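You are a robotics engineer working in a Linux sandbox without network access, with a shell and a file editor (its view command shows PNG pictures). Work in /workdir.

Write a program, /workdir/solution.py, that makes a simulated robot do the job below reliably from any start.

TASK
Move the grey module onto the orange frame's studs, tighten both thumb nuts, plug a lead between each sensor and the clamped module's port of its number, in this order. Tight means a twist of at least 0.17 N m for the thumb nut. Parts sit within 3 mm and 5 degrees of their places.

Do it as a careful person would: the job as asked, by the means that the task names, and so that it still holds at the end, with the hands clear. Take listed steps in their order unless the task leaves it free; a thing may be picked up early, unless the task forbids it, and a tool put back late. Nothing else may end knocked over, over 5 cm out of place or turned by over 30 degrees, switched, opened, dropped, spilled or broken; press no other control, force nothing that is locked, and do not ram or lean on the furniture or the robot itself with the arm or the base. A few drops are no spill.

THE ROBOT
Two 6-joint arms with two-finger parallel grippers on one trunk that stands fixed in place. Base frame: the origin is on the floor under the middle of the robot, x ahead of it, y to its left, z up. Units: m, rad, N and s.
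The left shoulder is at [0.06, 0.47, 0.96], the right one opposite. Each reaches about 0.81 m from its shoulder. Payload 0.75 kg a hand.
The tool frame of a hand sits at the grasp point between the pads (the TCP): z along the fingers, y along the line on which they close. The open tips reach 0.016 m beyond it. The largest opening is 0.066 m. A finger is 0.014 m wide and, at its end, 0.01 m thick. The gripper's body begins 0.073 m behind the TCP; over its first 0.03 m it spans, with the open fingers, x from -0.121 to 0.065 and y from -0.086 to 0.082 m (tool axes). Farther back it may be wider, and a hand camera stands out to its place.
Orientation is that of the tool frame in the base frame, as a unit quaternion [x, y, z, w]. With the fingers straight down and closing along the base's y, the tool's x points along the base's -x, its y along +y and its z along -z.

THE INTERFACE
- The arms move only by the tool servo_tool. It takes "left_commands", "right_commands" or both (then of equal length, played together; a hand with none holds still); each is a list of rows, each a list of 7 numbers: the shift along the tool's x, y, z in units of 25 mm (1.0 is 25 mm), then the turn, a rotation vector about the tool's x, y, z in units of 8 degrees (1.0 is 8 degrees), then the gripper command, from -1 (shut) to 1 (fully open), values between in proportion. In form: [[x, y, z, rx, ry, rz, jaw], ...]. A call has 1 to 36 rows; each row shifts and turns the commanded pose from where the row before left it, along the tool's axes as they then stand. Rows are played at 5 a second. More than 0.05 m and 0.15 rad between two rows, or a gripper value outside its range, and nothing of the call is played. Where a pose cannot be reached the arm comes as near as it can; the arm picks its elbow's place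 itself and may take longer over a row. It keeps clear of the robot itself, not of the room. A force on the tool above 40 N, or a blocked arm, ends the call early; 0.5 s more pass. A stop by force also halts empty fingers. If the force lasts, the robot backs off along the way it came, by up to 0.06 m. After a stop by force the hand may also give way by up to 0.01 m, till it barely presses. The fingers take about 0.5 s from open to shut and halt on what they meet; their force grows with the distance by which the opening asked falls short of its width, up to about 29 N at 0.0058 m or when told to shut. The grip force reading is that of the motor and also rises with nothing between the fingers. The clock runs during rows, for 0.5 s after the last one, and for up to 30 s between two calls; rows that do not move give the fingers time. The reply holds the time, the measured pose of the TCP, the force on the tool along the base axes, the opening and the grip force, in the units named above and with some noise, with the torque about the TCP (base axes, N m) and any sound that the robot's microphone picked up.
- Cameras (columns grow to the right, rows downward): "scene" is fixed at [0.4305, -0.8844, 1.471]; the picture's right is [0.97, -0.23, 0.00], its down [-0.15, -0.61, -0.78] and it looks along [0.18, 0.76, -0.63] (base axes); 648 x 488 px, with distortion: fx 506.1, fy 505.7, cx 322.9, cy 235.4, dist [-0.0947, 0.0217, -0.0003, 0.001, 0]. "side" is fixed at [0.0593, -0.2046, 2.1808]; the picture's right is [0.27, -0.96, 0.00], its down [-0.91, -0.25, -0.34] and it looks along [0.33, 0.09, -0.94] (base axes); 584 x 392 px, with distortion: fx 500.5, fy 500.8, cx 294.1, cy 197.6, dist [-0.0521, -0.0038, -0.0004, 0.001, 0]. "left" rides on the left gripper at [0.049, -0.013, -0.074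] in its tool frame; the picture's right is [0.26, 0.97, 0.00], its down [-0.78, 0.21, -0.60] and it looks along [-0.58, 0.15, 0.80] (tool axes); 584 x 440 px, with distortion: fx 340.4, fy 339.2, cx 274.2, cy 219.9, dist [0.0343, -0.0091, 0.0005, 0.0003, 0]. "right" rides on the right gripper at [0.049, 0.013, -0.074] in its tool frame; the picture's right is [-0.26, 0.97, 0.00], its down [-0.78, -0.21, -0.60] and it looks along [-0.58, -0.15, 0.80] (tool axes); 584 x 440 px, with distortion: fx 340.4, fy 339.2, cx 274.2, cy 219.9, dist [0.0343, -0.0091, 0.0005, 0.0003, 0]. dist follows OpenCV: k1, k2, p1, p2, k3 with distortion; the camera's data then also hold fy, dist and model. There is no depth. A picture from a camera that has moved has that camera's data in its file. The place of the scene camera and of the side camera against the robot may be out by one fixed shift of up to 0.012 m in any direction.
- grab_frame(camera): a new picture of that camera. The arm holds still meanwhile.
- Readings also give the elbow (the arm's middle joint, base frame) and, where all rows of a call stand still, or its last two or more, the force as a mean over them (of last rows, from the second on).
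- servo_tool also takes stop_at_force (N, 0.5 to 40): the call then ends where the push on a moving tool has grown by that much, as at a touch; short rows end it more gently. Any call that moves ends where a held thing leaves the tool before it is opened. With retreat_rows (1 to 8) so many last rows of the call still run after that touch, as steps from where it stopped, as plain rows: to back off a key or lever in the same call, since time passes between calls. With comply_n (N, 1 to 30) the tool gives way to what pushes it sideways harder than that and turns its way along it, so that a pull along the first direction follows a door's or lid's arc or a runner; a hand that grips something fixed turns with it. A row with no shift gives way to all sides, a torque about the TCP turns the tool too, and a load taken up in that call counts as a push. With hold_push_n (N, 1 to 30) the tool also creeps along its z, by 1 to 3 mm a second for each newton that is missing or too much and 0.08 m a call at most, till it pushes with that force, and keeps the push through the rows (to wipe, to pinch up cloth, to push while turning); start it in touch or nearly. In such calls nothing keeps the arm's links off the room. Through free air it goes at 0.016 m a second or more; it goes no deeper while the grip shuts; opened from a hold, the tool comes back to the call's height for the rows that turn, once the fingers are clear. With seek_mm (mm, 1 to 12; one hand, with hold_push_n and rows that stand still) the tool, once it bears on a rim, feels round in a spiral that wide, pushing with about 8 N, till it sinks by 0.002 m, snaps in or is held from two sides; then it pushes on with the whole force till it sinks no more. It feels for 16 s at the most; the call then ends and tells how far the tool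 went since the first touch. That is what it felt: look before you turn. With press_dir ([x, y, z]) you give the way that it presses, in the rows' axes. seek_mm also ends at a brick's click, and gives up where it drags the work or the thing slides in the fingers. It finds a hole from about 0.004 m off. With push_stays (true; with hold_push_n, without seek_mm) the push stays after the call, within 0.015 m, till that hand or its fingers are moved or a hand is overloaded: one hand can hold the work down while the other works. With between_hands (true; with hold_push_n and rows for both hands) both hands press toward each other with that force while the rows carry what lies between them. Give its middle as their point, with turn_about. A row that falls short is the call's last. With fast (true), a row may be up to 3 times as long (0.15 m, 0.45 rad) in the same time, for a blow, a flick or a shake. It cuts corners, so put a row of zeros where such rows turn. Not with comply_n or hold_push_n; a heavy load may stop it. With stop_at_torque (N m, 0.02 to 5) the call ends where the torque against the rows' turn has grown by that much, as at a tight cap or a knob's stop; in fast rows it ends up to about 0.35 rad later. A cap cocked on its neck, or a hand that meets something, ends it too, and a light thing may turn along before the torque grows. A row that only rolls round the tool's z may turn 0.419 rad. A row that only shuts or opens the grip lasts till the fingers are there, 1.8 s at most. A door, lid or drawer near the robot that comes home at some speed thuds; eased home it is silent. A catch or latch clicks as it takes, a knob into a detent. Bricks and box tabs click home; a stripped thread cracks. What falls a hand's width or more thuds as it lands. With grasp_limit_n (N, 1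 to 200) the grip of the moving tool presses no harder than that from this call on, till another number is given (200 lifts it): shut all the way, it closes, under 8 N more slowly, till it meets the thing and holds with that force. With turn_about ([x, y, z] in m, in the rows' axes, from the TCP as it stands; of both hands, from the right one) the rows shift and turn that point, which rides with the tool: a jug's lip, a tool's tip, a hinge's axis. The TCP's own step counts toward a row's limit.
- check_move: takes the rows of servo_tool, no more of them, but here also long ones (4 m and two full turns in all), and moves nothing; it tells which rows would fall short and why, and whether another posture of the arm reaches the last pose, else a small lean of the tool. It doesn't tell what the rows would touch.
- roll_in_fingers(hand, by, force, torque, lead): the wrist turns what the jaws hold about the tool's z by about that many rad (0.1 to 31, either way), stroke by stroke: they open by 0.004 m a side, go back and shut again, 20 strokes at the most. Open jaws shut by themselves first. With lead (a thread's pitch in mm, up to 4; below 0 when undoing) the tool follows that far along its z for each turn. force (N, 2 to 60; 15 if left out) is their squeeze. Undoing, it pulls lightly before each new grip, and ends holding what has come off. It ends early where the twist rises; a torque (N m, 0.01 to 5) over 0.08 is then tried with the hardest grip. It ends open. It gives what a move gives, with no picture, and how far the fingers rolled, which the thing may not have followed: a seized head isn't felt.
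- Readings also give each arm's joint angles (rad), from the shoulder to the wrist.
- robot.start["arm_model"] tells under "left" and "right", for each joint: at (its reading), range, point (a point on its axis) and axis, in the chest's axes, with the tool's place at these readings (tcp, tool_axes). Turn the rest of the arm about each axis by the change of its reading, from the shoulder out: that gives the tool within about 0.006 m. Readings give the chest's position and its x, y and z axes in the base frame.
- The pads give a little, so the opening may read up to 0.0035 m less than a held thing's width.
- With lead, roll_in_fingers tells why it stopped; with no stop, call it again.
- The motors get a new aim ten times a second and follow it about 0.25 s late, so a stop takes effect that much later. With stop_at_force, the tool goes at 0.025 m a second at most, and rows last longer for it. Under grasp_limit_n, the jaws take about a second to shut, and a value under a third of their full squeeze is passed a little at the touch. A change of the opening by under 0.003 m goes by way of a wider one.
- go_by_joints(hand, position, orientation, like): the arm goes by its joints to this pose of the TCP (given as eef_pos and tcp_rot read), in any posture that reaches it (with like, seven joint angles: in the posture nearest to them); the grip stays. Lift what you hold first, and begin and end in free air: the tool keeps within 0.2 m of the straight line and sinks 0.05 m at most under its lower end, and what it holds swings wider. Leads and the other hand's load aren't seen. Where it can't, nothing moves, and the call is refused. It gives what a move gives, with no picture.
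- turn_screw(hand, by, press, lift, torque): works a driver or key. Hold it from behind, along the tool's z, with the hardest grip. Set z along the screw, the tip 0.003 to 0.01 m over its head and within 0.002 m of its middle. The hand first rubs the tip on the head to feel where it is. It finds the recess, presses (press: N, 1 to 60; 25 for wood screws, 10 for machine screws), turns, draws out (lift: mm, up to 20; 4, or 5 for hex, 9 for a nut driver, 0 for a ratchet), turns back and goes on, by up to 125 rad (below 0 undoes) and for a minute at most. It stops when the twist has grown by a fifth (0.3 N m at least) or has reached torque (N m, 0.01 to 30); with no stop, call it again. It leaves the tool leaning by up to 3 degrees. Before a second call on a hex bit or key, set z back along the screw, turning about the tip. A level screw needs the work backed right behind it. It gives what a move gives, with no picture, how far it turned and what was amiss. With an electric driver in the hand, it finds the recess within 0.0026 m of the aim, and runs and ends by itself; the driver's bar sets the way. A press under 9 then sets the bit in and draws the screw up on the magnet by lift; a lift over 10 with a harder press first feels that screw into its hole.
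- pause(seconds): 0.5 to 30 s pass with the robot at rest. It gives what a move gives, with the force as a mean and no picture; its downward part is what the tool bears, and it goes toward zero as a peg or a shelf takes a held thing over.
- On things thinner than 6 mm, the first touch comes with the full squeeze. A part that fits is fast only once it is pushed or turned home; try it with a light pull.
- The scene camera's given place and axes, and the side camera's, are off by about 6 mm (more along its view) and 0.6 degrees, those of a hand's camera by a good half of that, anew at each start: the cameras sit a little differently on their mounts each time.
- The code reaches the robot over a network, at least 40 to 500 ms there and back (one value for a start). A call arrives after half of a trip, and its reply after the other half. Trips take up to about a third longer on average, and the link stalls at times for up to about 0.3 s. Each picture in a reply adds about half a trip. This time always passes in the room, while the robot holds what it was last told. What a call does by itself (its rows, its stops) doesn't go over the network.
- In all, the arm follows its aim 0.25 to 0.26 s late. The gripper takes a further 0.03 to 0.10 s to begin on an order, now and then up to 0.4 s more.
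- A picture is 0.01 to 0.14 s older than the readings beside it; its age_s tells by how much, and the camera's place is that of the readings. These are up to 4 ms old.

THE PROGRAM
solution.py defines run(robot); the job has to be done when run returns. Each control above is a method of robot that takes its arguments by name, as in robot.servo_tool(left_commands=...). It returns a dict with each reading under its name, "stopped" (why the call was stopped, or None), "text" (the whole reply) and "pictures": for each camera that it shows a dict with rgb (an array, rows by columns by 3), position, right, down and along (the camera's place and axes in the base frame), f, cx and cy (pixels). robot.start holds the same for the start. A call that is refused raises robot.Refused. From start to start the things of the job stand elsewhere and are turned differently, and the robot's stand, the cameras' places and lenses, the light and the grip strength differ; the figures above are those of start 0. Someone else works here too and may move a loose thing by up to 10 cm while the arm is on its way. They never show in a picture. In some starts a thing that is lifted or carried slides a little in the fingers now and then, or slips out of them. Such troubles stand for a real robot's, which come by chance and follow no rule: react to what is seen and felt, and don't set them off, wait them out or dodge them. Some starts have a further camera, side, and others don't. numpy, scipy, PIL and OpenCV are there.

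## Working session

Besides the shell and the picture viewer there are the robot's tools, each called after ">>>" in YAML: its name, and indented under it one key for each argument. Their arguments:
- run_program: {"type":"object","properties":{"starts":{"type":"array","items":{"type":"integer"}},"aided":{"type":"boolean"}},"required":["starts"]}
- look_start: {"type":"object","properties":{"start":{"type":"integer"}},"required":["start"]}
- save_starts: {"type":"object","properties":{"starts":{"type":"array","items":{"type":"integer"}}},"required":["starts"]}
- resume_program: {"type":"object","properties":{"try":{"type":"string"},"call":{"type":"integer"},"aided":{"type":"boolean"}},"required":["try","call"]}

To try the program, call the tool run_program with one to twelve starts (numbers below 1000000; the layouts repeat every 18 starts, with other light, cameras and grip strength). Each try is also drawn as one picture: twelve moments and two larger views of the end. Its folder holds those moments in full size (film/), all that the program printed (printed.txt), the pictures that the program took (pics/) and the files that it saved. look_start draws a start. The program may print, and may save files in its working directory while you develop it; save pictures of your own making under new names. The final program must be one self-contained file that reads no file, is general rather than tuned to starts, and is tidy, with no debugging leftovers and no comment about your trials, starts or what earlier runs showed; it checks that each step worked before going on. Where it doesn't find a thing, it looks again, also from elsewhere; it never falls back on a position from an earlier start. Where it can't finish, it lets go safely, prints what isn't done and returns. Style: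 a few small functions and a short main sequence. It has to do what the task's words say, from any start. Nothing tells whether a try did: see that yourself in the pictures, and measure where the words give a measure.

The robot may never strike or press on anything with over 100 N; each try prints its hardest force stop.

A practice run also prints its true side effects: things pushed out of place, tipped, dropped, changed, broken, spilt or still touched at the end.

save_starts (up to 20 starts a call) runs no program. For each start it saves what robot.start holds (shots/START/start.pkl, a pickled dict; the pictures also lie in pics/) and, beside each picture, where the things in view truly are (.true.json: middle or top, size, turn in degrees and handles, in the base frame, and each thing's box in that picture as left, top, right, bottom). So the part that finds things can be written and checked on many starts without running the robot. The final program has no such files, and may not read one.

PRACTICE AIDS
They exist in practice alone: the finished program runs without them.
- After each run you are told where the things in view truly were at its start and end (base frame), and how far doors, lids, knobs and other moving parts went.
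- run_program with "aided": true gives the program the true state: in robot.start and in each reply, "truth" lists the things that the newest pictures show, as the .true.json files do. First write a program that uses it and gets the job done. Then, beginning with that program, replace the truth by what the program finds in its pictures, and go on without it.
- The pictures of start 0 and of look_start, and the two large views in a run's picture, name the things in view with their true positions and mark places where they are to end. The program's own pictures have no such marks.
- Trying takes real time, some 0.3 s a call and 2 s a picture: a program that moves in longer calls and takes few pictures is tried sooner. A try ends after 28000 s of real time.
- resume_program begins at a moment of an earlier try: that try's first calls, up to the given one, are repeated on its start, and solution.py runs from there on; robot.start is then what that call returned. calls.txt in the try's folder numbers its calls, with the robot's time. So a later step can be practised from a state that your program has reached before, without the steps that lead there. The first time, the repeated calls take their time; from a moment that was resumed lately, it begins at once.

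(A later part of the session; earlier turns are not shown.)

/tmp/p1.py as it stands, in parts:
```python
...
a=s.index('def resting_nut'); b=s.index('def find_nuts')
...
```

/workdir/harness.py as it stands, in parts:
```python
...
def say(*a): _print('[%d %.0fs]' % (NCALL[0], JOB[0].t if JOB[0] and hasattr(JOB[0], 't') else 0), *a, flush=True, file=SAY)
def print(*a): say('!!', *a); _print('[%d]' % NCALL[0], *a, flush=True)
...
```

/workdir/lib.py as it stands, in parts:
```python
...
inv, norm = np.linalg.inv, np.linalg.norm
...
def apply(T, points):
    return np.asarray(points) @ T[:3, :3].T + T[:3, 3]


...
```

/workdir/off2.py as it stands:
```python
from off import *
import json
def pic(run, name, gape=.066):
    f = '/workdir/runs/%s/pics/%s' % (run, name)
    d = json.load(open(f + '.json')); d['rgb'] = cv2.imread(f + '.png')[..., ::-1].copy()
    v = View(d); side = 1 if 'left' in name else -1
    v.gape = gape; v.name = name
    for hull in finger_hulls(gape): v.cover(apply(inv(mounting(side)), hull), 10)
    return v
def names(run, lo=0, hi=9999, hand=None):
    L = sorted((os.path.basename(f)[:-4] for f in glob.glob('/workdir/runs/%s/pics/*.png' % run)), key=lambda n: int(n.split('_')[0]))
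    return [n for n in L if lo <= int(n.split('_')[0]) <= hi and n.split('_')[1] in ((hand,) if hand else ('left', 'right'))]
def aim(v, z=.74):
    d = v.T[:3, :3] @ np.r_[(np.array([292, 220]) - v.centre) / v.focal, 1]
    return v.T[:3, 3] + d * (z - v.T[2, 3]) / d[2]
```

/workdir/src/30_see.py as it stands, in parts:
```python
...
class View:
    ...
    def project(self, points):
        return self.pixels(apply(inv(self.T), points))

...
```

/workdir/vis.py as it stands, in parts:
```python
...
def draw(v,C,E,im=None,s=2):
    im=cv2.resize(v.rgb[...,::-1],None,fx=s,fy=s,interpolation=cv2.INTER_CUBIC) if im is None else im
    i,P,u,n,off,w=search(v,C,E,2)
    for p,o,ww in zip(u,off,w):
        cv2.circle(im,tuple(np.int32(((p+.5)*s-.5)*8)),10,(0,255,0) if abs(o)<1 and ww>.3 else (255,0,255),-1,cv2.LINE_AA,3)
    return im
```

View /workdir/v/a.png

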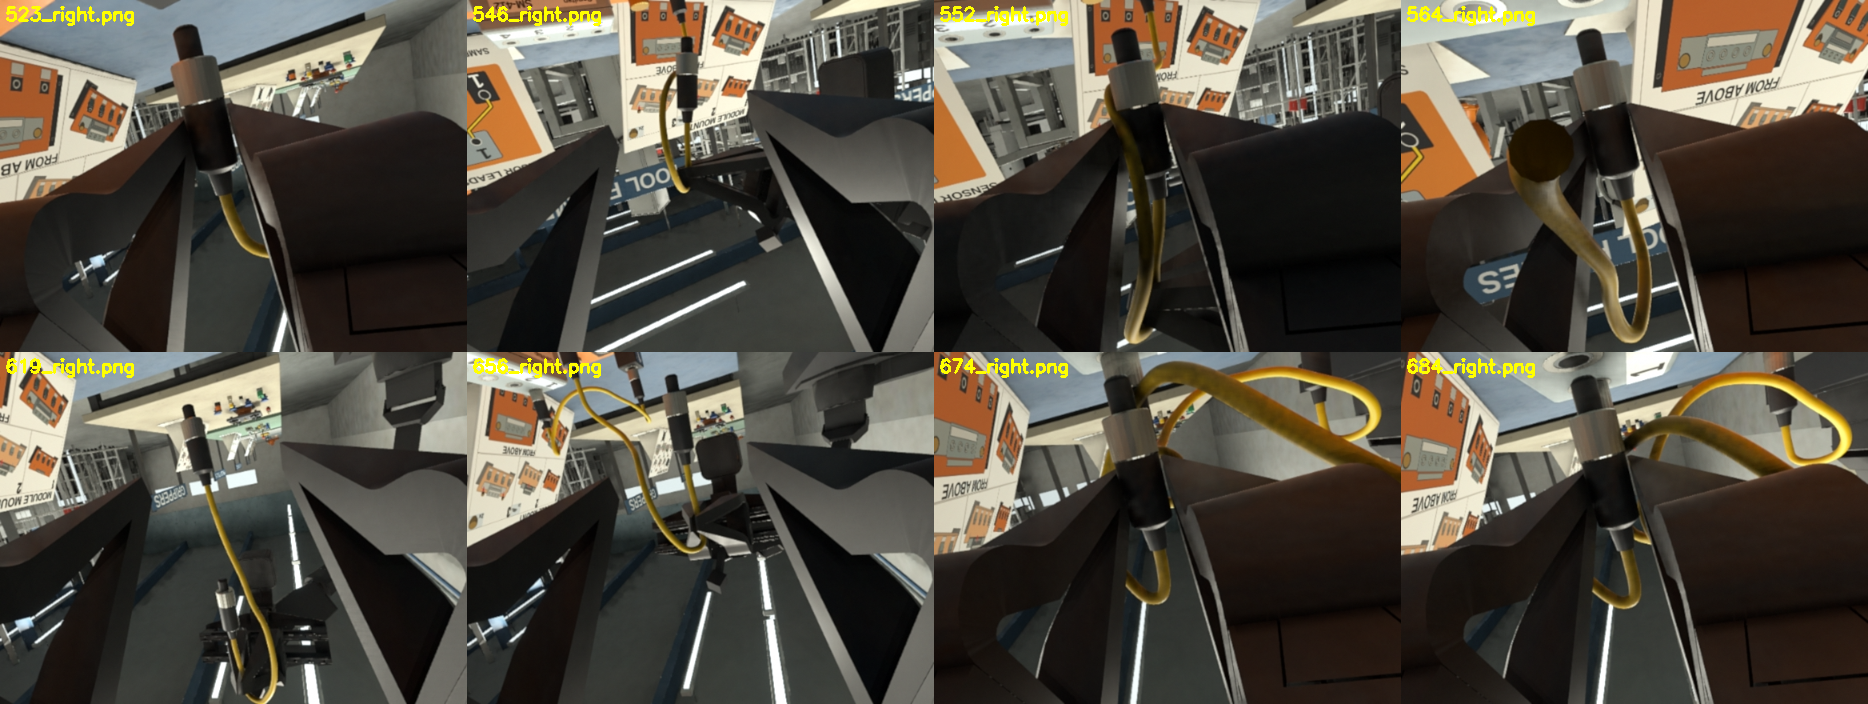

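```bash
cd /workdir && python3 - <<'E'
from off2 import *
run='034_start24'
calls=[l.split() for l in open('runs/%s/calls.txt'%run)]
g=[c for c in calls if c[-1]=='grab_frame']
N=names(run,1)
for c,n in zip(g,N):
    if 1750<float(c[1]):
        v=pic(run,n); print(c[0],c[1],n,v.T[:3,3].round(3),v.T[:3,2])
E
cat t44.py t45.py | head -70; grep -n -B6 -A8 "heard: pop" runs/033_start*/say.txt | cut -c1-190 | head -120
```

```text
688 1787.3 746_right [ 0.21 -0.14  0.99] [0.89 0.4  0.23]
690 1793.7 748_right [ 0.21 -0.14  0.99] [0.89 0.4  0.23]
692 1798.8 750_right [ 0.27 -0.12  0.99] [0.89 0.4  0.22]
696 1807.0 754_right [ 0.3  -0.09  0.97] [0.88 0.39 0.28]
704 1824.5 763_right [ 0.35 -0.09  0.86] [0.97 0.22 0.13]
726 1873.7 785_right [ 0.31 -0.32  0.94] [0.38 0.89 0.24]
728 1878.5 787_right [ 0.33 -0.26  0.94] [0.38 0.9  0.24]
733 1885.6 792_right [ 0.34 -0.22  0.92] [0.36 0.9  0.26]
744 1919.5 803_right [ 0.54 -0.2   0.87] [0.15 0.97 0.21]
758 1941.3 818_right [ 0.32 -0.38  0.94] [ 0.21  0.4  -0.89]
760 1950.3 820_right [ 0.49 -0.39  0.96] [ 0.07 -0.17 -0.98]
763 1960.4 823_right [ 0.58 -0.34  0.94] [ 0.16  0.42 -0.89]
767 1972.7 827_right [ 0.59 -0.27  0.86] [ 0.06 -0.59 -0.81]
777 2005.0 837_left [0.41 0.1  1.13] [-0.1  -0.51 -0.85]
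779 2008.4 839_left [0.41 0.1  1.13] [-0.1  -0.51 -0.85]
781 2012.2 841_left [0.42 0.06 1.08] [-0.1  -0.52 -0.85]
801 2067.1 862_right [ 0.37 -0.24  0.99] [0.11 0.97 0.22]
803 2070.4 864_right [ 0.37 -0.24  0.99] [0.11 0.97 0.22]
805 2074.2 866_right [ 0.38 -0.18  1.01] [0.12 0.96 0.25]
809 2079.9 870_right [ 0.38 -0.14  0.98] [0.11 0.96 0.26]
817 2098.5 878_right [ 0.4  -0.3   0.86] [0.51 0.84 0.18]
835 2127.9 896_right [ 0.29 -0.4   0.94] [0.29 0.93 0.24]
837 2132.1 899_right [ 0.31 -0.34  0.94] [0.28 0.93 0.24]
842 2138.6 904_right [ 0.32 -0.3   0.92] [0.28 0.94 0.2 ]
853 2177.8 915_right [ 0.53 -0.24  0.87] [0.28 0.94 0.21]
868 2204.7 930_right [ 0.33 -0.07  1.02] [ 0.27  0.34 -0.9 ]
871 2209.6 933_right [ 0.4  -0.12  1.06] [ 0.33  0.27 -0.9 ]
874 2215.8 936_right [ 0.32 -0.2   1.02] [ 0.33  0.27 -0.91]
877 2222.5 939_right [ 0.31 -0.26  1.02] [ 0.36  0.23 -0.9 ]
from off import *
import off,sys,types
off.say=lambda *a:None
ims=[]
for run in sys.argv[1:]:
    row=[]
    for v in views(run,'pick'):
        fr=v.e['frame']; table=fr[2,3]-PLATE_HEIGHT
        if v.T[2,3]-table<.15: continue
        P=[t for t in v.e['truth'] or [] if t['name']=='lead plug' and t['centre'][2]<.755]
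        if not P or v.e['n']>1000: continue
        c=v.T[:3,3]+v.T[:3,2]*(table-v.T[2,3])/v.T[2,2]
        F=find_plugs(v,flat(*c[:2],table+PLUG_RADIUS),.16,np.arange(0,360,10)*DEG,spread([.004,.004,.0015],[.05,.05,.15]))
        B=[is_buried(v,f.T) for f in F]
        row.append('%d:%s'%(v.e['n'],''.join('B' if b else '.' for b in B)))
        if any(B) or (run=='033_start7' and 740<v.e['n']<815 and F):
            im=draw(v,text='%s %d'%(run,v.e['n']),gamma=.8)
            for f,b in zip(F,B):
                cv2.circle(im,tuple(v.project(middle(f.T)).astype(int)),6,(0,0,255) if b else (0,255,0),-1)
                for sp in trace_cable(v,f.T): cv2.circle(im,tuple(v.project(middle(sp)-.0045*Z).astype(int)),2,(255,0,255),-1)
            ims.append(im)
    print(run,' '.join(row),flush=True)
if ims: sheet(ims[:12],4,'v/%s.png'%('a' if '033_start12' in sys.argv else 'b'),.8)
from off import *
import off,sys
off.say=lambda *a:None
for run in sys.argv[1:]:
    on,empty=[],[]
    for v in views(run,'nut')[::2]:
        fr=v.e['frame']
        for k in (0,1):
            foot=apply(fr,STUDS[k]*[1,1,0]+(SEAT[2,3]+FLANGE[2])*Z); u=v.project(foot+.01*Z); d=norm(foot-v.T[:3,3])
            if d>.22 or not((u>25).all() and (u<[559,415]).all() and v.free[int(u[1]),int(u[0])]) or v.gape<.03: continue
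            there=any('nut' in t['name'] and norm(t['centre']-foot-.012*Z)<.012 for t in v.e['truth'])
            fit=nut_in(v,pose(p=foot+THREAD/2*Z),spread([.0015,.0015,.003],.01))
            (on if there else empty).append(nut_merit(v,fit.T,*brass_near(v,head(fit.T))))
    print(run,'on',len(on),np.round([min(on),np.median(on)],2),'empty',np.round(empty,2),flush=True)
runs/033_start10/say.txt-177-[504 1259s] !! fit_lead: a part slipped out of the right hand
runs/033_start10/say.txt-178-[505 1259s] film [([0.394, 0.114, 0.835], 1), ([0.498, 0.049, 0.845], 1), ([0.394, -0.038, 0.835], 1), ([0.361, -0.011, 0.791], 83)]
runs/033_start10/say.txt-179-[510 1274s] -- pick
runs/033_start10/say.txt-180-[510 1274s] course 7 0.42
runs/033_start10/say.txt-181-[518 1294s] unplug 5 [-0.93 -0.58  0.42] [  6.8  12.6 -17.3] 0.0136 [('true', array([-3.4,  0.1,  0.4]), 1, 'est', 0)]
runs/033_start10/say.txt-182-[519 1295s] unplug 9 [-1.12 -0.57  2.9 ] [  1.7   6.1 -18.5] 0.0136 [('true', array([-3.4,  0.1, -0.1]), 1, 'est', 0)]
runs/033_start10/say.txt:183:[520 1296s] servo_tool {} | heard: pop
runs/033_start10/say.txt-184-[520 1296s] unplug 13 [ 5.15  4.85 30.75] [-0.9  0.1 -4.6] 0.0136 [('true', array([-4.1, -0.7, -0.2]), 2, 'est', 4)]
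runs/033_start10/say.txt-185-[521 1296s] held plug [-1.14  0.05 -0.15] alpha 68 43 0.81 0.0136 [('true', array([-4. , -1.3, -0.4]), 2, 'est', 3)]
runs/033_start10/say.txt-186-[521 1296s] course 4 1.82
runs/033_start10/say.txt-187-[525 1327s] -- pinch
runs/033_start10/say.txt-188-[526 1327s] film [([0.394, 0.114, 0.835], 1), ([0.498, 0.049, 0.845], 1), ([0.416, -0.011, 1.236], 80), ([0.373, 0.0, 0.983], 22)]
runs/033_start10/say.txt-189-[526 1327s] course 2 [0.7 0.3 0.1 0.9 2.4 inf inf 2.  2.2 2.6 2.9]
runs/033_start10/say.txt-190-[529 1335s] hanging left (64, np.float64(0.89), array([22.81, -3.4 , -8.77]), array([-0.39,  0.05,  0.92]), [('true', array([-4.7,  4. ,  3.1]), 22, 'est', 23)])
runs/033_start10/say.txt-191-[531 1338s] hanging left (65, np.float64(0.9), array([-0.18,  2.47,  2.5 ]), array([-0.38,  0.06,  0.92]), [('true', array([-4.5,  1.7,  0.6]), 22, 'est', 23)])
--
runs/033_start14/say.txt-323-[826 2094s] film [([0.394, 0.064, 0.835], 1), ([0.498, -0.002, 0.845], 1), ([0.395, -0.088, 0.835], 2), ([0.498, -0.034, 0.846], 2), ([0.394, -0.012, 0.835], 1),
runs/033_start14/say.txt-324-[826 2094s] -- final
runs/033_start14/say.txt-325-[826 2094s] -- sabotage
runs/033_start14/say.txt-326-[826 2094s] course 19 0.45
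runs/033_start14/say.txt-327-[832 2107s] unplug 5 [-0.24  0.01  0.91] [  7.2   5.2 -18.2] 0.0137 [('true', array([ 1.5,  0.4, -0.3]), 2, 'est', 0)]
runs/033_start14/say.txt-328-[833 2108s] unplug 9 [-0.15  0.05  6.74] [  1.5  -0.3 -11.9] 0.0137 [('true', array([ 1.4,  0.3, -0.1]), 2, 'est', 0)]
runs/033_start14/say.txt:329:[834 2109s] servo_tool {} | heard: pop
runs/033_start14/say.txt-330-[834 2109s] unplug 13 [ 3.6   2.04 18.64] [-1.8 -1.9  1.4] 0.0137 [('true', array([ 1.4, -0.1, -0.2]), 0, 'est', 2)]
runs/033_start14/say.txt-331-[835 2109s] held plug [-0.57 -0.1   0.75] alpha 67 48 0.83 0.0137 [('true', array([ 0.8, -1. , -0.5]), 0, 'est', 3)]
runs/033_start14/say.txt-332-[843 2129s] film [([0.394, 0.064, 0.835], 1), ([0.498, -0.002, 0.845], 1), ([0.395, -0.088, 0.835], 2), ([0.498, -0.034, 0.846], 1), ([0.394, -0.012, 0.835], 1),
runs/033_start14/say.txt-333-[843 2129s] -- final
runs/033_start14/say.txt-334-[847 2140s] anchor [ 1.1  0.3  0.3 -0.  -0.1  0. ] 119
runs/033_start14/say.txt-335-[850 2145s] anchor [ 0.3  0.3 -0.3  0.1  0.  -0.1] 214
runs/033_start14/say.txt-336-[853 2152s] anchor [ 0.1  0.8  0.4  0.1 -0.  -0.1] 206
runs/033_start14/say.txt-337-[856 2160s] anchor [ 0.4  0.4 -0.9  0.   0.   0. ] 251
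--
runs/033_start14/say.txt-342-[874 2212s] anchor [ 0.6  0.3 -0.2  0.1 -0.   0.1] 111
runs/033_start14/say.txt-343-[874 2212s] NOT SEATED [ 392.76 -163.32  818.39] []
runs/033_start14/say.txt-344-[876 2224s] -- pick
runs/033_start14/say.txt-345-[876 2224s] course 21 0.45
runs/033_start14/say.txt-346-[883 2241s] unplug 5 [-0.13  0.01  0.2 ] [  8.3   6.1 -16.5] 0.0136 [('true', array([ 1.4, 31.4, -1.9]), 1, 'est', 1), ('true', array([ 1.4, -0.6, -1.9]), 1, 'es
runs/033_start14/say.txt-347-[884 2242s] unplug 9 [-0.43 -0.08  1.72] [  6.6   5.2 -16.6] 0.0135 [('true', array([ 1.7, 31.4, -3.4]), 1, 'est', 0), ('true', array([ 1.7, -0.6, -1.4]), 1, 'es
runs/033_start14/say.txt:348:[885 2243s] servo_tool {} | heard: pop
runs/033_start14/say.txt-349-[885 2243s] unplug 13 [ 4.87  2.57 28.87] [-0.7 -0.4 -3.9] 0.0135 [('true', array([ 1.1, -0.6, -0.7]), 4, 'est', 3)]
runs/033_start14/say.txt-350-[886 2243s] held plug [-0.25 -0.08 -0.22] alpha 67 45 0.82 0.0135 [('true', array([ 1.9, -0.6, -1.1]), 4, 'est', 4)]
runs/033_start14/say.txt-351-[886 2243s] course 4 1.83
runs/033_start14/say.txt-352-[889 2259s] -- pinch
runs/033_start14/say.txt-353-[890 2259s] film [([0.394, 0.064, 0.835], 1), ([0.498, -0.002, 0.845], 1), ([0.395, -0.088, 0.835], 2), ([0.498, -0.034, 0.846], 1), ([0.394, -0.012, 0.835], 1),
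runs/033_start14/say.txt-354-[890 2259s] course 2 [1.1 0.4 0.2 1.9 inf inf inf 2.  2.1 2.5 3.6]
runs/033_start14/say.txt-355-[893 2266s] hanging left (48, np.float64(0.64), array([ 32.28,  57.63, -19.96]), array([ 0.13, -0.95,  0.28]), [])
runs/033_start14/say.txt-356-[895 2272s] hanging left (46, np.float64(0.61), array([ 1.81, -8.43, -8.17]), array([ 0.06, -0.6 ,  0.8 ]), [])
--
runs/033_start5/say.txt-457-[1463 2693s] !! fit_lead: the part does not go into its place
runs/033_start5/say.txt-458-[1464 2693s] film [([0.344, 0.064, 0.835], 1), ([0.344, -0.088, 0.835], 1), ([0.446, -0.028, 0.858], 0)]
runs/033_start5/say.txt-459-[1466 2695s] course 69 1.4
runs/033_start5/say.txt-460-[1468 2708s] servo_tool {} | stopped in row 34 (right hand): the force on the tool passed its limit at 40 N (the readings are from after the stop); the commanded 
runs/033_start5/say.txt-461-[1468 2708s] !! regroup: the right arm was held up on its way with a lead
runs/033_start5/say.txt-462-[1470 2710s] course 69 0.75
runs/033_start5/say.txt:463:[1472 2718s] servo_tool {} | heard: pop
runs/033_start5/say.txt-464-[1486 2763s] anchor [ 0.5  1.   0.8 -0.  -0.1 -0.2] 246
runs/033_start5/say.txt-465-[1490 2776s] anchor [ 0.8  1.7  1.1  0.3 -0.2 -0.3] 279
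runs/033_start5/say.txt-466-[1493 2779s] anchor [ 1.4  1.4  1.1  0.2 -0.2 -0.4] 282
runs/033_start5/say.txt-467-[1497 2793s] anchor [ 0.2 -0.5  0.5 -0.1  0.   0.1] 273
runs/033_start5/say.txt-468-[1501 2807s] anchor [ 0.4 -1.2  0.9 -0.1 -0.   0. ] 181
runs/033_start5/say.txt-469-[1504 2811s] anchor [-0.2  0.1  0.5  0.1  0.   0.1] 175
runs/033_start5/say.txt-470-[1504 2811s] NOT SEATED [349.78 -87.19 815.8 ] []
runs/033_start5/say.txt-471-[1505 2819s] -- pick
--
runs/033_start5/say.txt-690-[2043 4000s] -- pick
runs/033_start5/say.txt-691-[2043 4000s] course 8 0.39
runs/033_start5/say.txt-692-[2051 4020s] unplug 5 [-0.   -0.39  0.3 ] [  5.9  13.9 -17.3] 0.0133 [('true', array([-5. , -0.3,  1.9]), 1, 'est', 0)]
runs/033_start5/say.txt-693-[2052 4021s] unplug 9 [-0.  -0.4  1. ] [  2.2  10.3 -19.6] 0.0133 [('true', array([-5. , -0.4,  2.2]), 1, 'est', 0)]
runs/033_start5/say.txt-694-[2053 4022s] unplug 13 [-0.1  -0.4   2.61] [  0.7   5.8 -19.5] 0.0133 [('true', array([-5. , -0.4,  2.6]), 1, 'est', 0)]
runs/033_start5/say.txt-695-[2054 4022s] unplug 18 [ 0.39 -0.01  4.31] [ -0.5   8.7 -19.9] 0.0134 [('true', array([-5.5,  0.2,  1.9]), 2, 'est', 1)]
runs/033_start5/say.txt:696:[2055 4023s] servo_tool {} | heard: pop
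runs/033_start5/say.txt-697-[2055 4023s] unplug 24 [ 8.28 10.5  59.28] [-0.1 -0.5 -5.5] 0.0133 [('true', array([-6.1, -0.3,  1.4]), 3, 'est', 7)]
runs/033_start5/say.txt-698-[2056 4023s] held plug [-2.84 -0.42  0.44] alpha 73 41 0.77 0.0133 [('true', array([-6.2, -0.2, -0.2]), 3, 'est', 3)]
runs/033_start5/say.txt-699-[2056 4023s] course 20 1.65
runs/033_start5/say.txt-700-[2061 4060s] -- pinch
runs/033_start5/say.txt-701-[2062 4060s] film [([0.448, -0.066, 0.845], 0), ([0.345, -0.012, 0.836], 3), ([0.368, -0.034, 1.238], 81), ([0.345, -0.046, 1.028], 27), ([0.151, 0.1, 0.845], 107
runs/033_start5/say.txt-702-[2062 4060s] course 2 [0.9 0.6 0.2 0.4 2.2 inf inf 2.4 2.  2.4 2.8]
runs/033_start5/say.txt-703-[2065 4068s] hanging left None
runs/033_start5/say.txt-704-[2067 4073s] hanging left None
--
runs/033_start5/say.txt-911-[2596 4968s] !! fit_lead: the right camera does not make out the plug in its hand
runs/033_start5/say.txt-912-[2597 4968s] film [([0.448, -0.066, 0.845], 0), ([0.345, -0.012, 0.836], 3), ([0.343, 0.063, 0.835], 2), ([0.257, 0.03, 0.928], 8), ([0.152, 0.1, 0.845], 107), ([
runs/033_start5/say.txt-913-[2609 5000s] -- pick
runs/033_start5/say.txt-914-[2612 5007s] plugs [[387.0, -370.0, 746.0]] [np.float64(1.93)]
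runs/033_start5/say.txt-915-[2617 5014s] plug seen [-1.1 -0.6 -0.1  0.6 -0.   0. ] 55 0.72 tilt 0
runs/033_start5/say.txt-916-[2621 5019s] course 20 1.18
runs/033_start5/say.txt:917:[2623 5035s] servo_tool {} | heard: pop
runs/033_start5/say.txt-918-[2624 5039s] -- pinch
runs/033_start5/say.txt-919-[2625 5039s] film [([0.448, -0.066, 0.845], 0), ([0.345, -0.012, 0.836], 3), ([0.343, 0.064, 0.835], 2), ([0.211, 0.071, 0.767], 22), ([0.153, 0.101, 0.846], 109)
runs/033_start5/say.txt-920-[2625 5039s] course 2 [0.9 0.6 0.2 0.9 2.2 inf inf 1.8 2.  2.4 2.7]
runs/033_start5/say.txt-921-[2628 5046s] hanging left (57, np.float64(0.82), array([ 29.51,  26.4 , -21.61]), array([-0.48,  0.1 ,  0.87]), [('true', array([-5.2,  1.2,  3. ]), 29, 'est', 29
runs/033_start5/say.txt-922-[2630 5049s] hanging left (58, np.float64(0.84), array([1.38, 0.35, 1.84]), array([-0.48,  0.11,  0.87]), [('true', array([-5.6, -0.1,  1.2]), 29, 'est', 30)])
runs/033_start5/say.txt-923-[2632 5052s] hanging left (64, np.float64(0.87), array([-1.62, -0.63, -1.15]), array([-0.48,  0.11,  0.87]), [('true', array([-5. ,  1.5,  2.3]), 29, 'est', 30)])
runs/033_start5/say.txt-924-[2632 5052s] course 0 [0. 0. 0. 0.]
runs/033_start5/say.txt-925-[2635 5059s] caught left 0.0032
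--
runs/033_start5/say.txt-994-[2784 5358s] held plug [ 0.3  -0.82 -0.69] alpha 67 35 0.56 0.0135 [('true', array([ -3. , -32.8, -21.7]), 1, 'est', 2), ('true', array([-6. , -1.8, -0.7]), 2, 'e
runs/033_start5/say.txt-995-[2791 5364s] peck [0. 0.] at [0.64 0.71 9.99] False
runs/033_start5/say.txt-996-[2794 5365s] held plug [ 3.38 -0.1  -4.62] alpha 75 23 0.37 0.0135 [('true', array([ -4.5, -26.4, -10.9]), 1, 'est', 8), ('true', array([-5.5,  4.6,  0.1]), 2, 'e
runs/033_start5/say.txt-997-[2794 5365s] !! fit_lead: the right camera does not make out the plug in its hand
runs/033_start5/say.txt-998-[2795 5365s] film [([0.448, -0.066, 0.845], 1), ([0.345, -0.012, 0.836], 3), ([0.343, 0.064, 0.835], 2), ([0.215, 0.068, 0.766], 23), ([0.152, 0.1, 0.846], 109), 
runs/033_start5/say.txt-999-[2797 5368s] course 53 1.25
runs/033_start5/say.txt:1000:[2802 5396s] servo_tool {} | heard: pop
runs/033_start5/say.txt-1001-[2814 5423s] anchor [ 0.6  0.8  0.8 -0.  -0.1 -0.3] 236
runs/033_start5/say.txt-1002-[2817 5426s] anchor [ 0.8  1.2  1.2 -0.  -0.2 -0.2] 242
runs/033_start5/say.txt-1003-[2820 5428s] anchor [ 0.6  0.6  0.9 -0.  -0.1 -0.3] 238
runs/033_start5/say.txt-1004-[2825 5446s] anchor [ 0.3 -0.3  0.9 -0.1  0.   0.1] 286
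runs/033_start5/say.txt-1005-[2829 5461s] anchor [ 0.6 -0.7  0.7 -0.  -0.1  0.1] 175
runs/033_start5/say.txt-1006-[2832 5465s] anchor [ 0.2 -0.6  0.7 -0.  -0.   0. ] 169
runs/033_start5/say.txt-1007-[2832 5465s] NOT SEATED [349.78 -87.19 815.8 ] []
runs/033_start5/say.txt-1008-[2833 5473s] -- pick
--
runs/033_start5/say.txt-1054-[2929 5709s] hanging right (56, np.float64(0.74), array([-0.53, -6.35,  0.96]), array([-0.14, -0.09,  0.99]), [('true', array([-4.9, -6.8, -0.4]), 10, 'est', 9)]
runs/033_start5/say.txt-1055-[2929 5709s] course 0 [0.1 0.7 1.3 2. ]
runs/033_start5/say.txt-1056-[2932 5719s] caught right 0.0146
runs/033_start5/say.txt-1057-[2933 5719s] held plug [ 1.46  0.01 -3.6 ] alpha 54 36 0.55 0.0146 [('true', array([-4.9, -4.1, -1.3]), 7, 'est', 18)]
runs/033_start5/say.txt-1058-[2938 5734s] -- round
runs/033_start5/say.txt-1059-[2938 5734s] course 20 1.04
runs/033_start5/say.txt:1060:[2940 5740s] servo_tool {} | heard: pop
runs/033_start5/say.txt-1061-[2942 5752s] -- port
```

```bash
cd /workdir && cat > t49.py <<'E'
from off2 import *
run='034_start24'
S=np.array([.4445,.014,.818])
ims=[]
for n in names(run,524):
    v=pic(run,n,.05)
    P=apply(inv(v.T),S+.01*Z); u=v.project(S+.01*Z)
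    if P[2]<.05 or not((u>-10).all() and (u<[594,450]).all()): continue
    h=.045*340/P[2]
    im=draw(v,gamma=.7); im=cv2.getRectSubPix(im,(int(2*h),)*2,(float(u[0]),float(u[1]))); im=cv2.resize(im,(300,300),interpolation=cv2.INTER_CUBIC)
    cv2.putText(im,n,(5,20),0,.6,(0,255,255),2); ims.append(im)
while len(ims)%6: ims.append(ims[0]*0)
cv2.imwrite('v/a.png',np.vstack([np.hstack(ims[i:i+6]) for i in range(0,len(ims),6)]))
E
python3 t49.py
```

```text
(no output)
```

View /workdir/v/a.png

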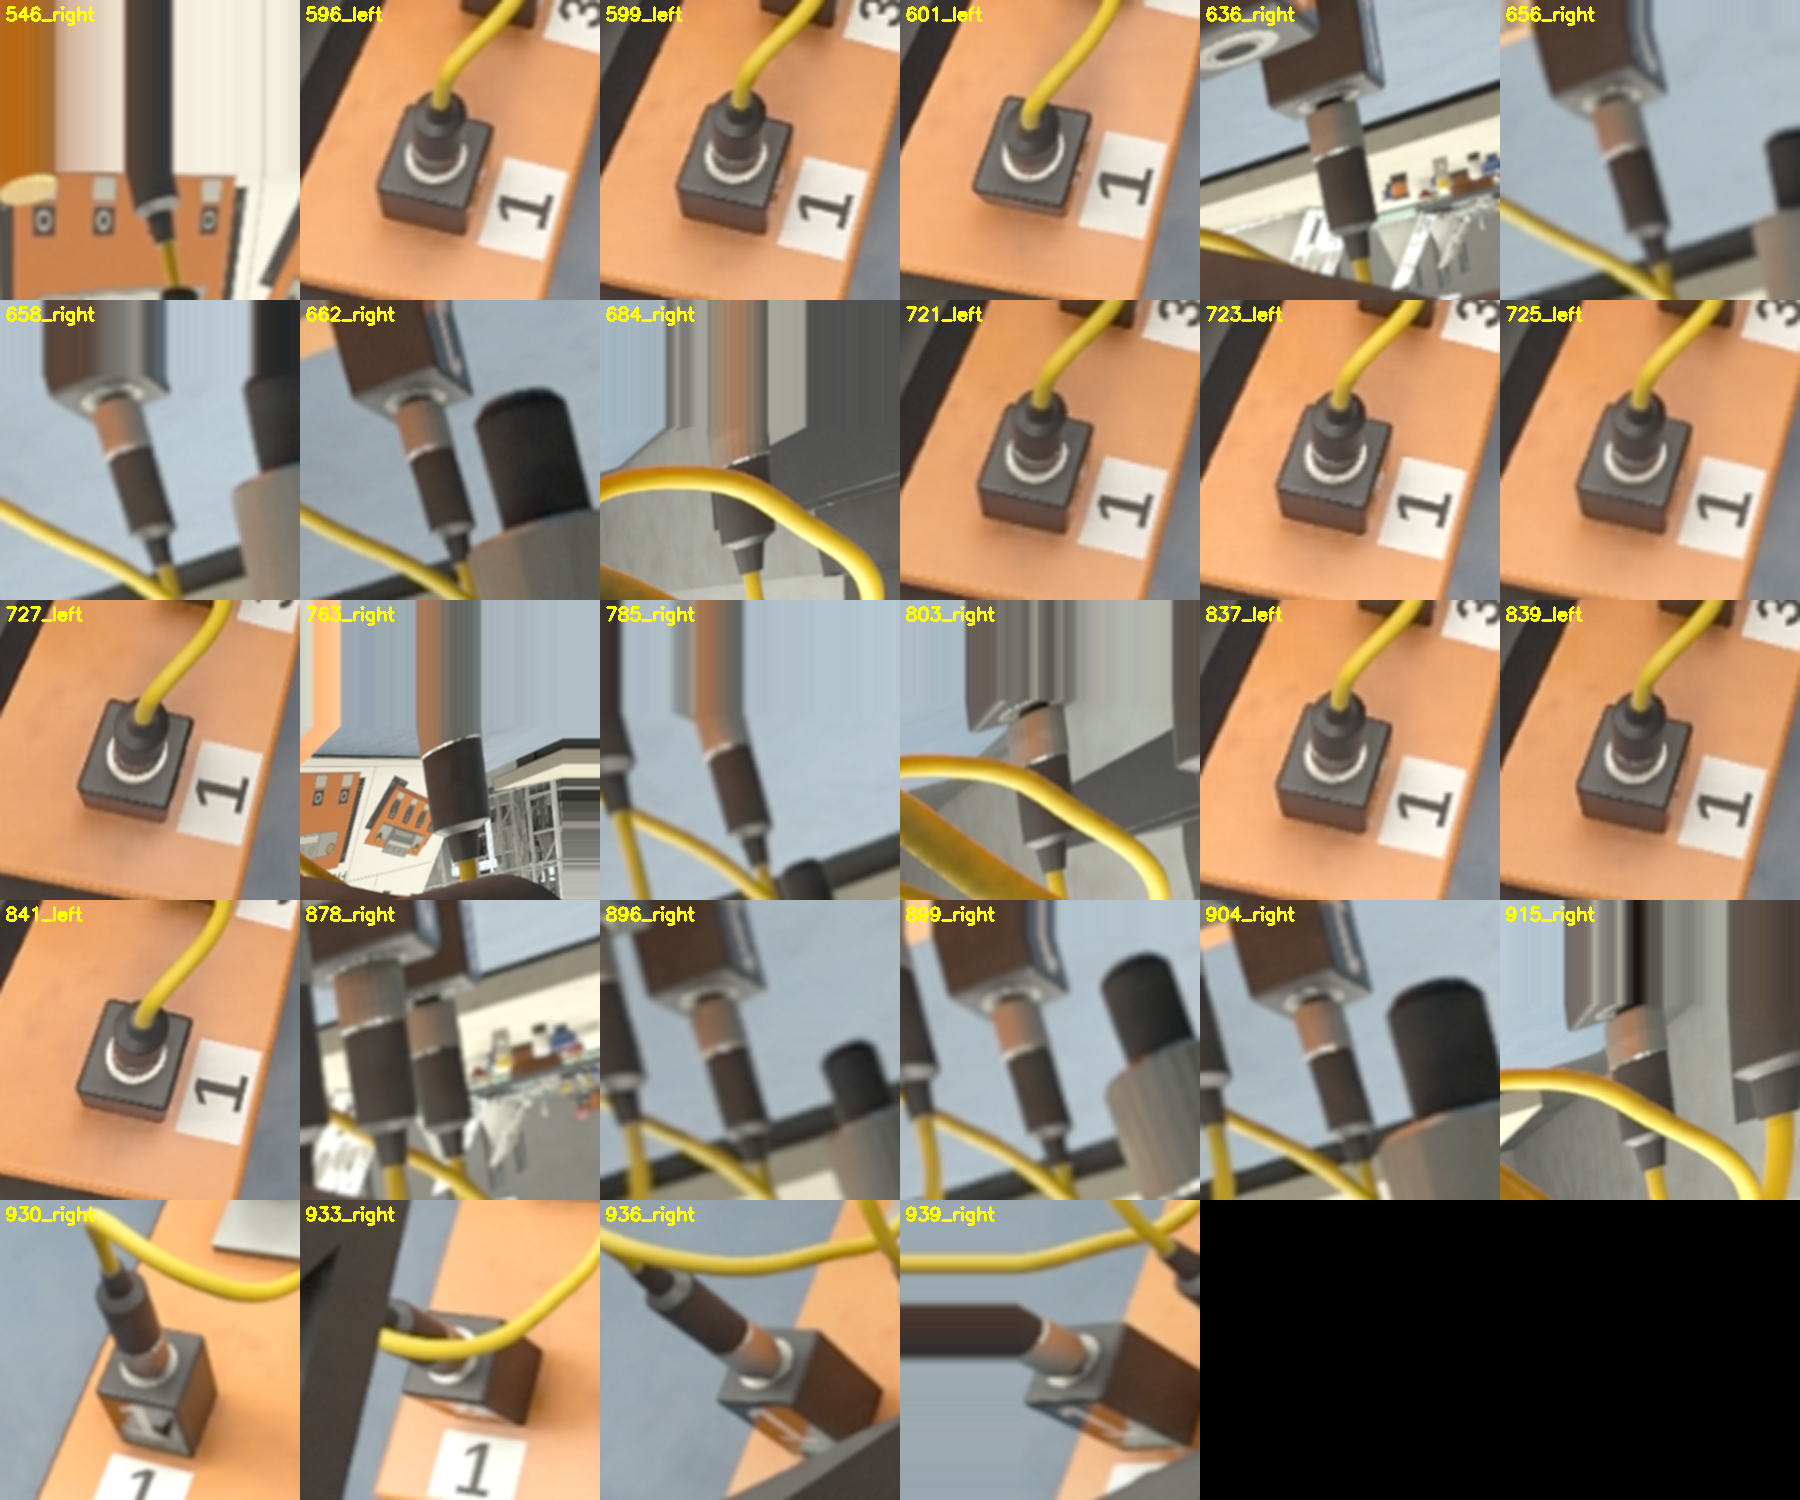

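```bash
cd /workdir
python3 - <<'E'
import re,glob,collections
for f in sorted(glob.glob('/workdir/runs/03[0-3]_*/say.txt')+glob.glob('/workdir/runs/029_*/say.txt')):
    last={}; out=[]; zs=collections.Counter()
    for l in open(f):
        if ' film [' in l:
            for x,y,z,t in re.findall(r'\(\[([\d.]+), ([-\d.]+), ([\d.]+)\], (\d+)\)',l):
                x,y,z,t=float(x),float(y),float(z),int(t)
                if t<7 and .832<z<.853:
                    k=(round(x,2),round(y,2))
                    if last.get(k)!=z:
                        last[k]=z; zs[z]+=1
                        if z not in(.835,.836,.845,.846): out.append((l[:14],x,y,z,t))
    print(f.split('/')[-2],dict(zs),out)
E
cat harness.py | head -80; cat t43.py
```

```text
029_start11 {0.845: 2, 0.835: 1, 0.848: 1, 0.846: 1} [('[325 704s] fil', 0.491, 0.065, 0.848, 6)]
029_start3 {0.835: 2} []
029_start4 {0.835: 2} []
029_start9 {0.845: 1, 0.835: 2, 0.836: 1, 0.846: 1} []
030_start11 {0.836: 4, 0.845: 3, 0.835: 4} []
030_start3 {0.835: 2, 0.836: 5, 0.845: 2, 0.837: 1, 0.849: 1, 0.85: 1} [('[273 577s] fil', 0.445, 0.013, 0.837, 4), ('[397 833s] fil', 0.548, -0.083, 0.849, 2), ('[529 1080s] fi', 0.547, -0.083, 0.85, 2)]
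030_start4 {} []
030_start5 {0.835: 3, 0.836: 2, 0.845: 1, 0.847: 1, 0.852: 1} [('[387 852s] fil', 0.449, -0.098, 0.847, 1), ('[389 852s] fil', 0.449, -0.097, 0.852, 1)]
030_start9 {0.835: 6, 0.845: 2, 0.836: 1, 0.849: 3, 0.85: 1, 0.846: 2, 0.852: 1, 0.847: 2, 0.851: 1} [('[575 1388s] fi', 0.598, -0.05, 0.849, 3), ('[587 1404s] fi', 0.598, -0.05, 0.85, 2), ('[589 1406s] fi', 0.598, -0.049, 0.852, 2), ('[591 1407s] fi', 0.598, -0.016, 0.847, 2), ('[593 1409s] fi', 0.598, 0.049, 0.847, 1), ('[593 1409s] fi', 0.599, -0.015, 0.849, 2), ('[595 1411s] fi', 0.597, 0.05, 0.849, 1), ('[595 1411s] fi', 0.597, -0.013, 0.851, 3)]
031_start4 {} []
031_start5 {} []
032_start0 {} []
032_start1 {0.835: 5, 0.845: 5, 0.836: 2} []
032_start11 {0.835: 9, 0.845: 4, 0.836: 2} []
032_start12 {} []
032_start13 {} []
032_start16 {0.835: 6, 0.845: 4} []
032_start3 {0.835: 7, 0.845: 4, 0.836: 1} []
032_start4 {0.835: 7, 0.845: 4} []
032_start5 {0.835: 5, 0.845: 3} []
032_start7 {0.835: 5, 0.845: 2} []
032_start8 {} []
032_start9 {0.835: 4, 0.847: 1, 0.836: 4, 0.846: 1, 0.845: 2} [('[213 591s] fil', 0.599, 0.048, 0.847, 2)]
033_start0 {0.835: 3, 0.845: 4, 0.836: 1} []
033_start10 {0.835: 6, 0.845: 4} []
033_start12 {0.835: 2, 0.845: 3, 0.836: 2} []
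033_start13 {0.835: 4, 0.845: 4, 0.836: 2} []
033_start14 {0.835: 6, 0.845: 3, 0.846: 1} []
033_start15 {} []
033_start17 {0.835: 4, 0.836: 4, 0.845: 4, 0.846: 1, 0.842: 1} [('[1195 2883s] f', 0.445, 0.011, 0.842, 6)]
033_start2 {0.835: 7, 0.845: 4} []
033_start5 {0.847: 1, 0.846: 2, 0.835: 8, 0.836: 5, 0.845: 3, 0.837: 3, 0.848: 1, 0.838: 1} [('[645 1378s] fi', 0.341, 0.062, 0.847, 1), ('[2062 4060s] f', 0.344, -0.166, 0.837, 3), ('[2443 4721s] f', 0.343, 0.061, 0.848, 2), ('[3040 5958s] f', 0.345, -0.013, 0.837, 4), ('[3809 7448s] f', 0.342, -0.013, 0.838, 4), ('[4444 9383s] f', 0.344, -0.012, 0.837, 1)]
033_start6 {0.835: 6, 0.845: 4, 0.836: 2} []
033_start7 {0.835: 8, 0.845: 4, 0.836: 1} []
033_start8 {0.835: 7, 0.845: 4, 0.836: 1} []
import pickle, time, traceback, sys, os
np.set_printoptions(precision=2, suppress=True, linewidth=170)
LOG, TAG, JOB, NCALL, FAULTS, STEP = [], [''], [None], [0], [], [0]
def tag(t): TAG[0] = t; say('--', t)
_print, SAY, MOVES = print, open('say.txt', 'w'), []
def say(*a): _print('[%d %.0fs]' % (NCALL[0], JOB[0].t if JOB[0] and hasattr(JOB[0], 't') else 0), *a, flush=True, file=SAY)
def print(*a): say('!!', *a); _print('[%d]' % NCALL[0], *a, flush=True)
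_play = Arm.play
def play(self, aims, **options):
    e = dict(hand=self.hand, tag=TAG[0], aim0=self.aim.copy(), before=self.reading, aims=np.array(aims), strain=self.strain.copy(), options=options, held=self.held, offsets=self.offsets)
    MOVES.append(e)
    for f in FAULTS:
        if f[:2] == [STEP[0], TAG[0]] and (a := getattr(JOB[0], f[2])).held:
            f[3] -= 1
            if f[3] == 0: say('FAULT', f); a.call('servo_tool', **{a.hand + '_commands': [[0] * 6 + [min(1, 2 * (a.width + .015) / WIDEST - 1)]] * 5 + [[0] * 6 + [-1]] * 3})
    try:
        r = _play(self, aims, **options); e.update(short=r['short'], torque=r[self.hand + '_wrist_torque']); return r
    finally: e.update(after=self.reading, n=NCALL[0], force=self.force, width=self.width)
Arm.play = play
def mmdeg(g): return np.round(g * np.r_[[1000] * 3, [57.3] * 3], 1)
_look = look
def look(arm):
    v = _look(arm)
    LOG.append(dict(tag=TAG[0], hand=arm.hand, n=NCALL[0], jpg=cv2.imencode('.jpg', v.rgb, [cv2.IMWRITE_JPEG_QUALITY, 97, cv2.IMWRITE_JPEG_SAMPLING_FACTOR, cv2.IMWRITE_JPEG_SAMPLING_FACTOR_444])[1], focal=v.focal, centre=v.centre, dist=v.dist, T=v.T, reading=v.reading,
                    rounding=v.rounding, gape=v.gape, lens=arm.lens, offsets=arm.offsets, pose=arm.pose, frame=arm.room.frame, truth=JOB[0].truth if JOB[0] else None))
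    return v
class Spy:
    def __init__(s, robot): s.robot, s.start, s.Refused = robot, robot.start, robot.Refused
    def __getattr__(s, name):
        def call(**k):
            r = getattr(s.robot, name)(**k); NCALL[0] += 1
            if JOB[0]:
                JOB[0].t = r.get('time', getattr(JOB[0], 't', 0))
                if 'truth' in r: JOB[0].truth = r['truth']
            if name != 'grab_frame':
                x = extra(r)
                if x: say(name, {a: b for a, b in k.items() if 'commands' not in a}, '|', x)
            return r
        return call
def extra(r): return ' / '.join(l for l in r['text'].split('\n') if not l.startswith(('time', 'left_', 'right_', 'chest', 'left joints', 'right joints', 'stops so far')))
def tr(job, name): return [np.round(np.array(t['centre']) * 1000) for t in job.truth or [] if name in t['name']]
def checkpoint(job, name):
    rb = job.robot; job.robot = None
    for a in job.arms: a.robot = None
    pickle.dump((job, NCALL[0]), open('ck_%s.pkl' % name, 'wb')) if False else pickle.dump((flatten(job), NCALL[0]), open('ck_%s.pkl' % name, 'wb'))
    job.robot = rb
    for a in job.arms: a.robot = rb
    print('CHECKPOINT', name, 'call', NCALL[0])
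def flatten(job):
    c = job.calibration
    return dict(job={k: v for k, v in job.__dict__.items() if k not in ('robot', 'room', 'left', 'right', 'arms', 'calibration')}, room=job.room.__dict__,
                arms=[{k: v for k, v in a.__dict__.items() if k not in ('robot', 'room', 'other')} for a in job.arms],
                cal={k: v for k, v in c.__dict__.items() if k not in ('arms', 'room')})
def restore(job, path):
    d, NCALL[0] = pickle.load(open(path, 'rb'))
    job.__dict__.update(d['job']); job.room.__dict__.update(d['room'])
    for a, x in zip(job.arms, d['arms']): a.__dict__.update(x); a.note(job.robot.start)
    JOB[0].t = job.robot.start['time']
    job.calibration = Calibration(job.arms, job.room); job.calibration.__dict__.update(d['cal'])
def run(robot):
    job = JOB[0] = Job(Spy(robot)); job.truth = job.truth0 = robot.start.get('truth'); t0 = time.process_time()
    try: experiment(job)
    except Exception: say(traceback.format_exc()); print(traceback.format_exc()[-500:])
    finally:
        pickle.dump(LOG, open('log.pkl', 'wb')); pickle.dump(MOVES, open('moves.pkl', 'wb')); print('cpu', round(time.process_time() - t0))
def start_no(): return int(os.getcwd().split('start')[-1].split('_')[0])
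SURVEYS = {4: '009', 1: '009', 0: '019', 5: '019', 9: '019', 13: '019'}
def begin(job):
    if job.robot.start['time'] > 1: restore(job, '/workdir/runs/%s_start%d/ck_survey.pkl' % (SURVEYS[start_no()], start_no()))
    else: tag('survey'); survey(job); checkpoint(job, 'survey')
def nut_truth(foot): return [(t['centre'][2], t['yaw'], t['tilt']) for t in JOB[0].truth or [] if 'nut' in t['name'] and norm(t['centre'] - foot) < .03]
def plug_truth(T):
    P = [t for t in JOB[0].truth or [] if t['name'] == 'lead plug' and norm(t['centre'] - apply(T, .027 * Z)) < .04]
    return [('true', np.round((t['centre'] - apply(T, .027 * Z)) * 1000, 1), t['tilt'], 'est', round(between(T[:3, 2], Z) / DEG)) for t in P]
def film(job, n=1, cam='scene'):
    r = job.robot.grab_frame(camera=cam); say('film', [(t['centre'], t['tilt']) for t in job.truth or [] if t['name'] == 'lead plug' and t['centre'][2] > .76])
from off import *
import off
off.say=lambda *a:None
V={v.e['n']:v for v in views('033_start15')}
table=V[189].e['frame'][2,3]-PLATE_HEIGHT; c=np.array([.570,.356,.752])
for a,b in ((187,195),(189,195),(207,214),(224,232),(226,232),(244,251),(263,268)):
    m,T=max((resting_nut(V[a],p,table) for p in brass_spots(V[a],table,c,.02)),key=lambda f:f[0])
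    fit=nut_in(V[b],T,spread([.003, .003, .002], [.01, .01, .05]))
    print(a,b,round(m,2),round(between(T[:3,2],Z)/DEG),round(heading(T[:3,2])/DEG),int(fit.support),round(fit.share,2),(head(fit.T)-head(T))*1000)
```

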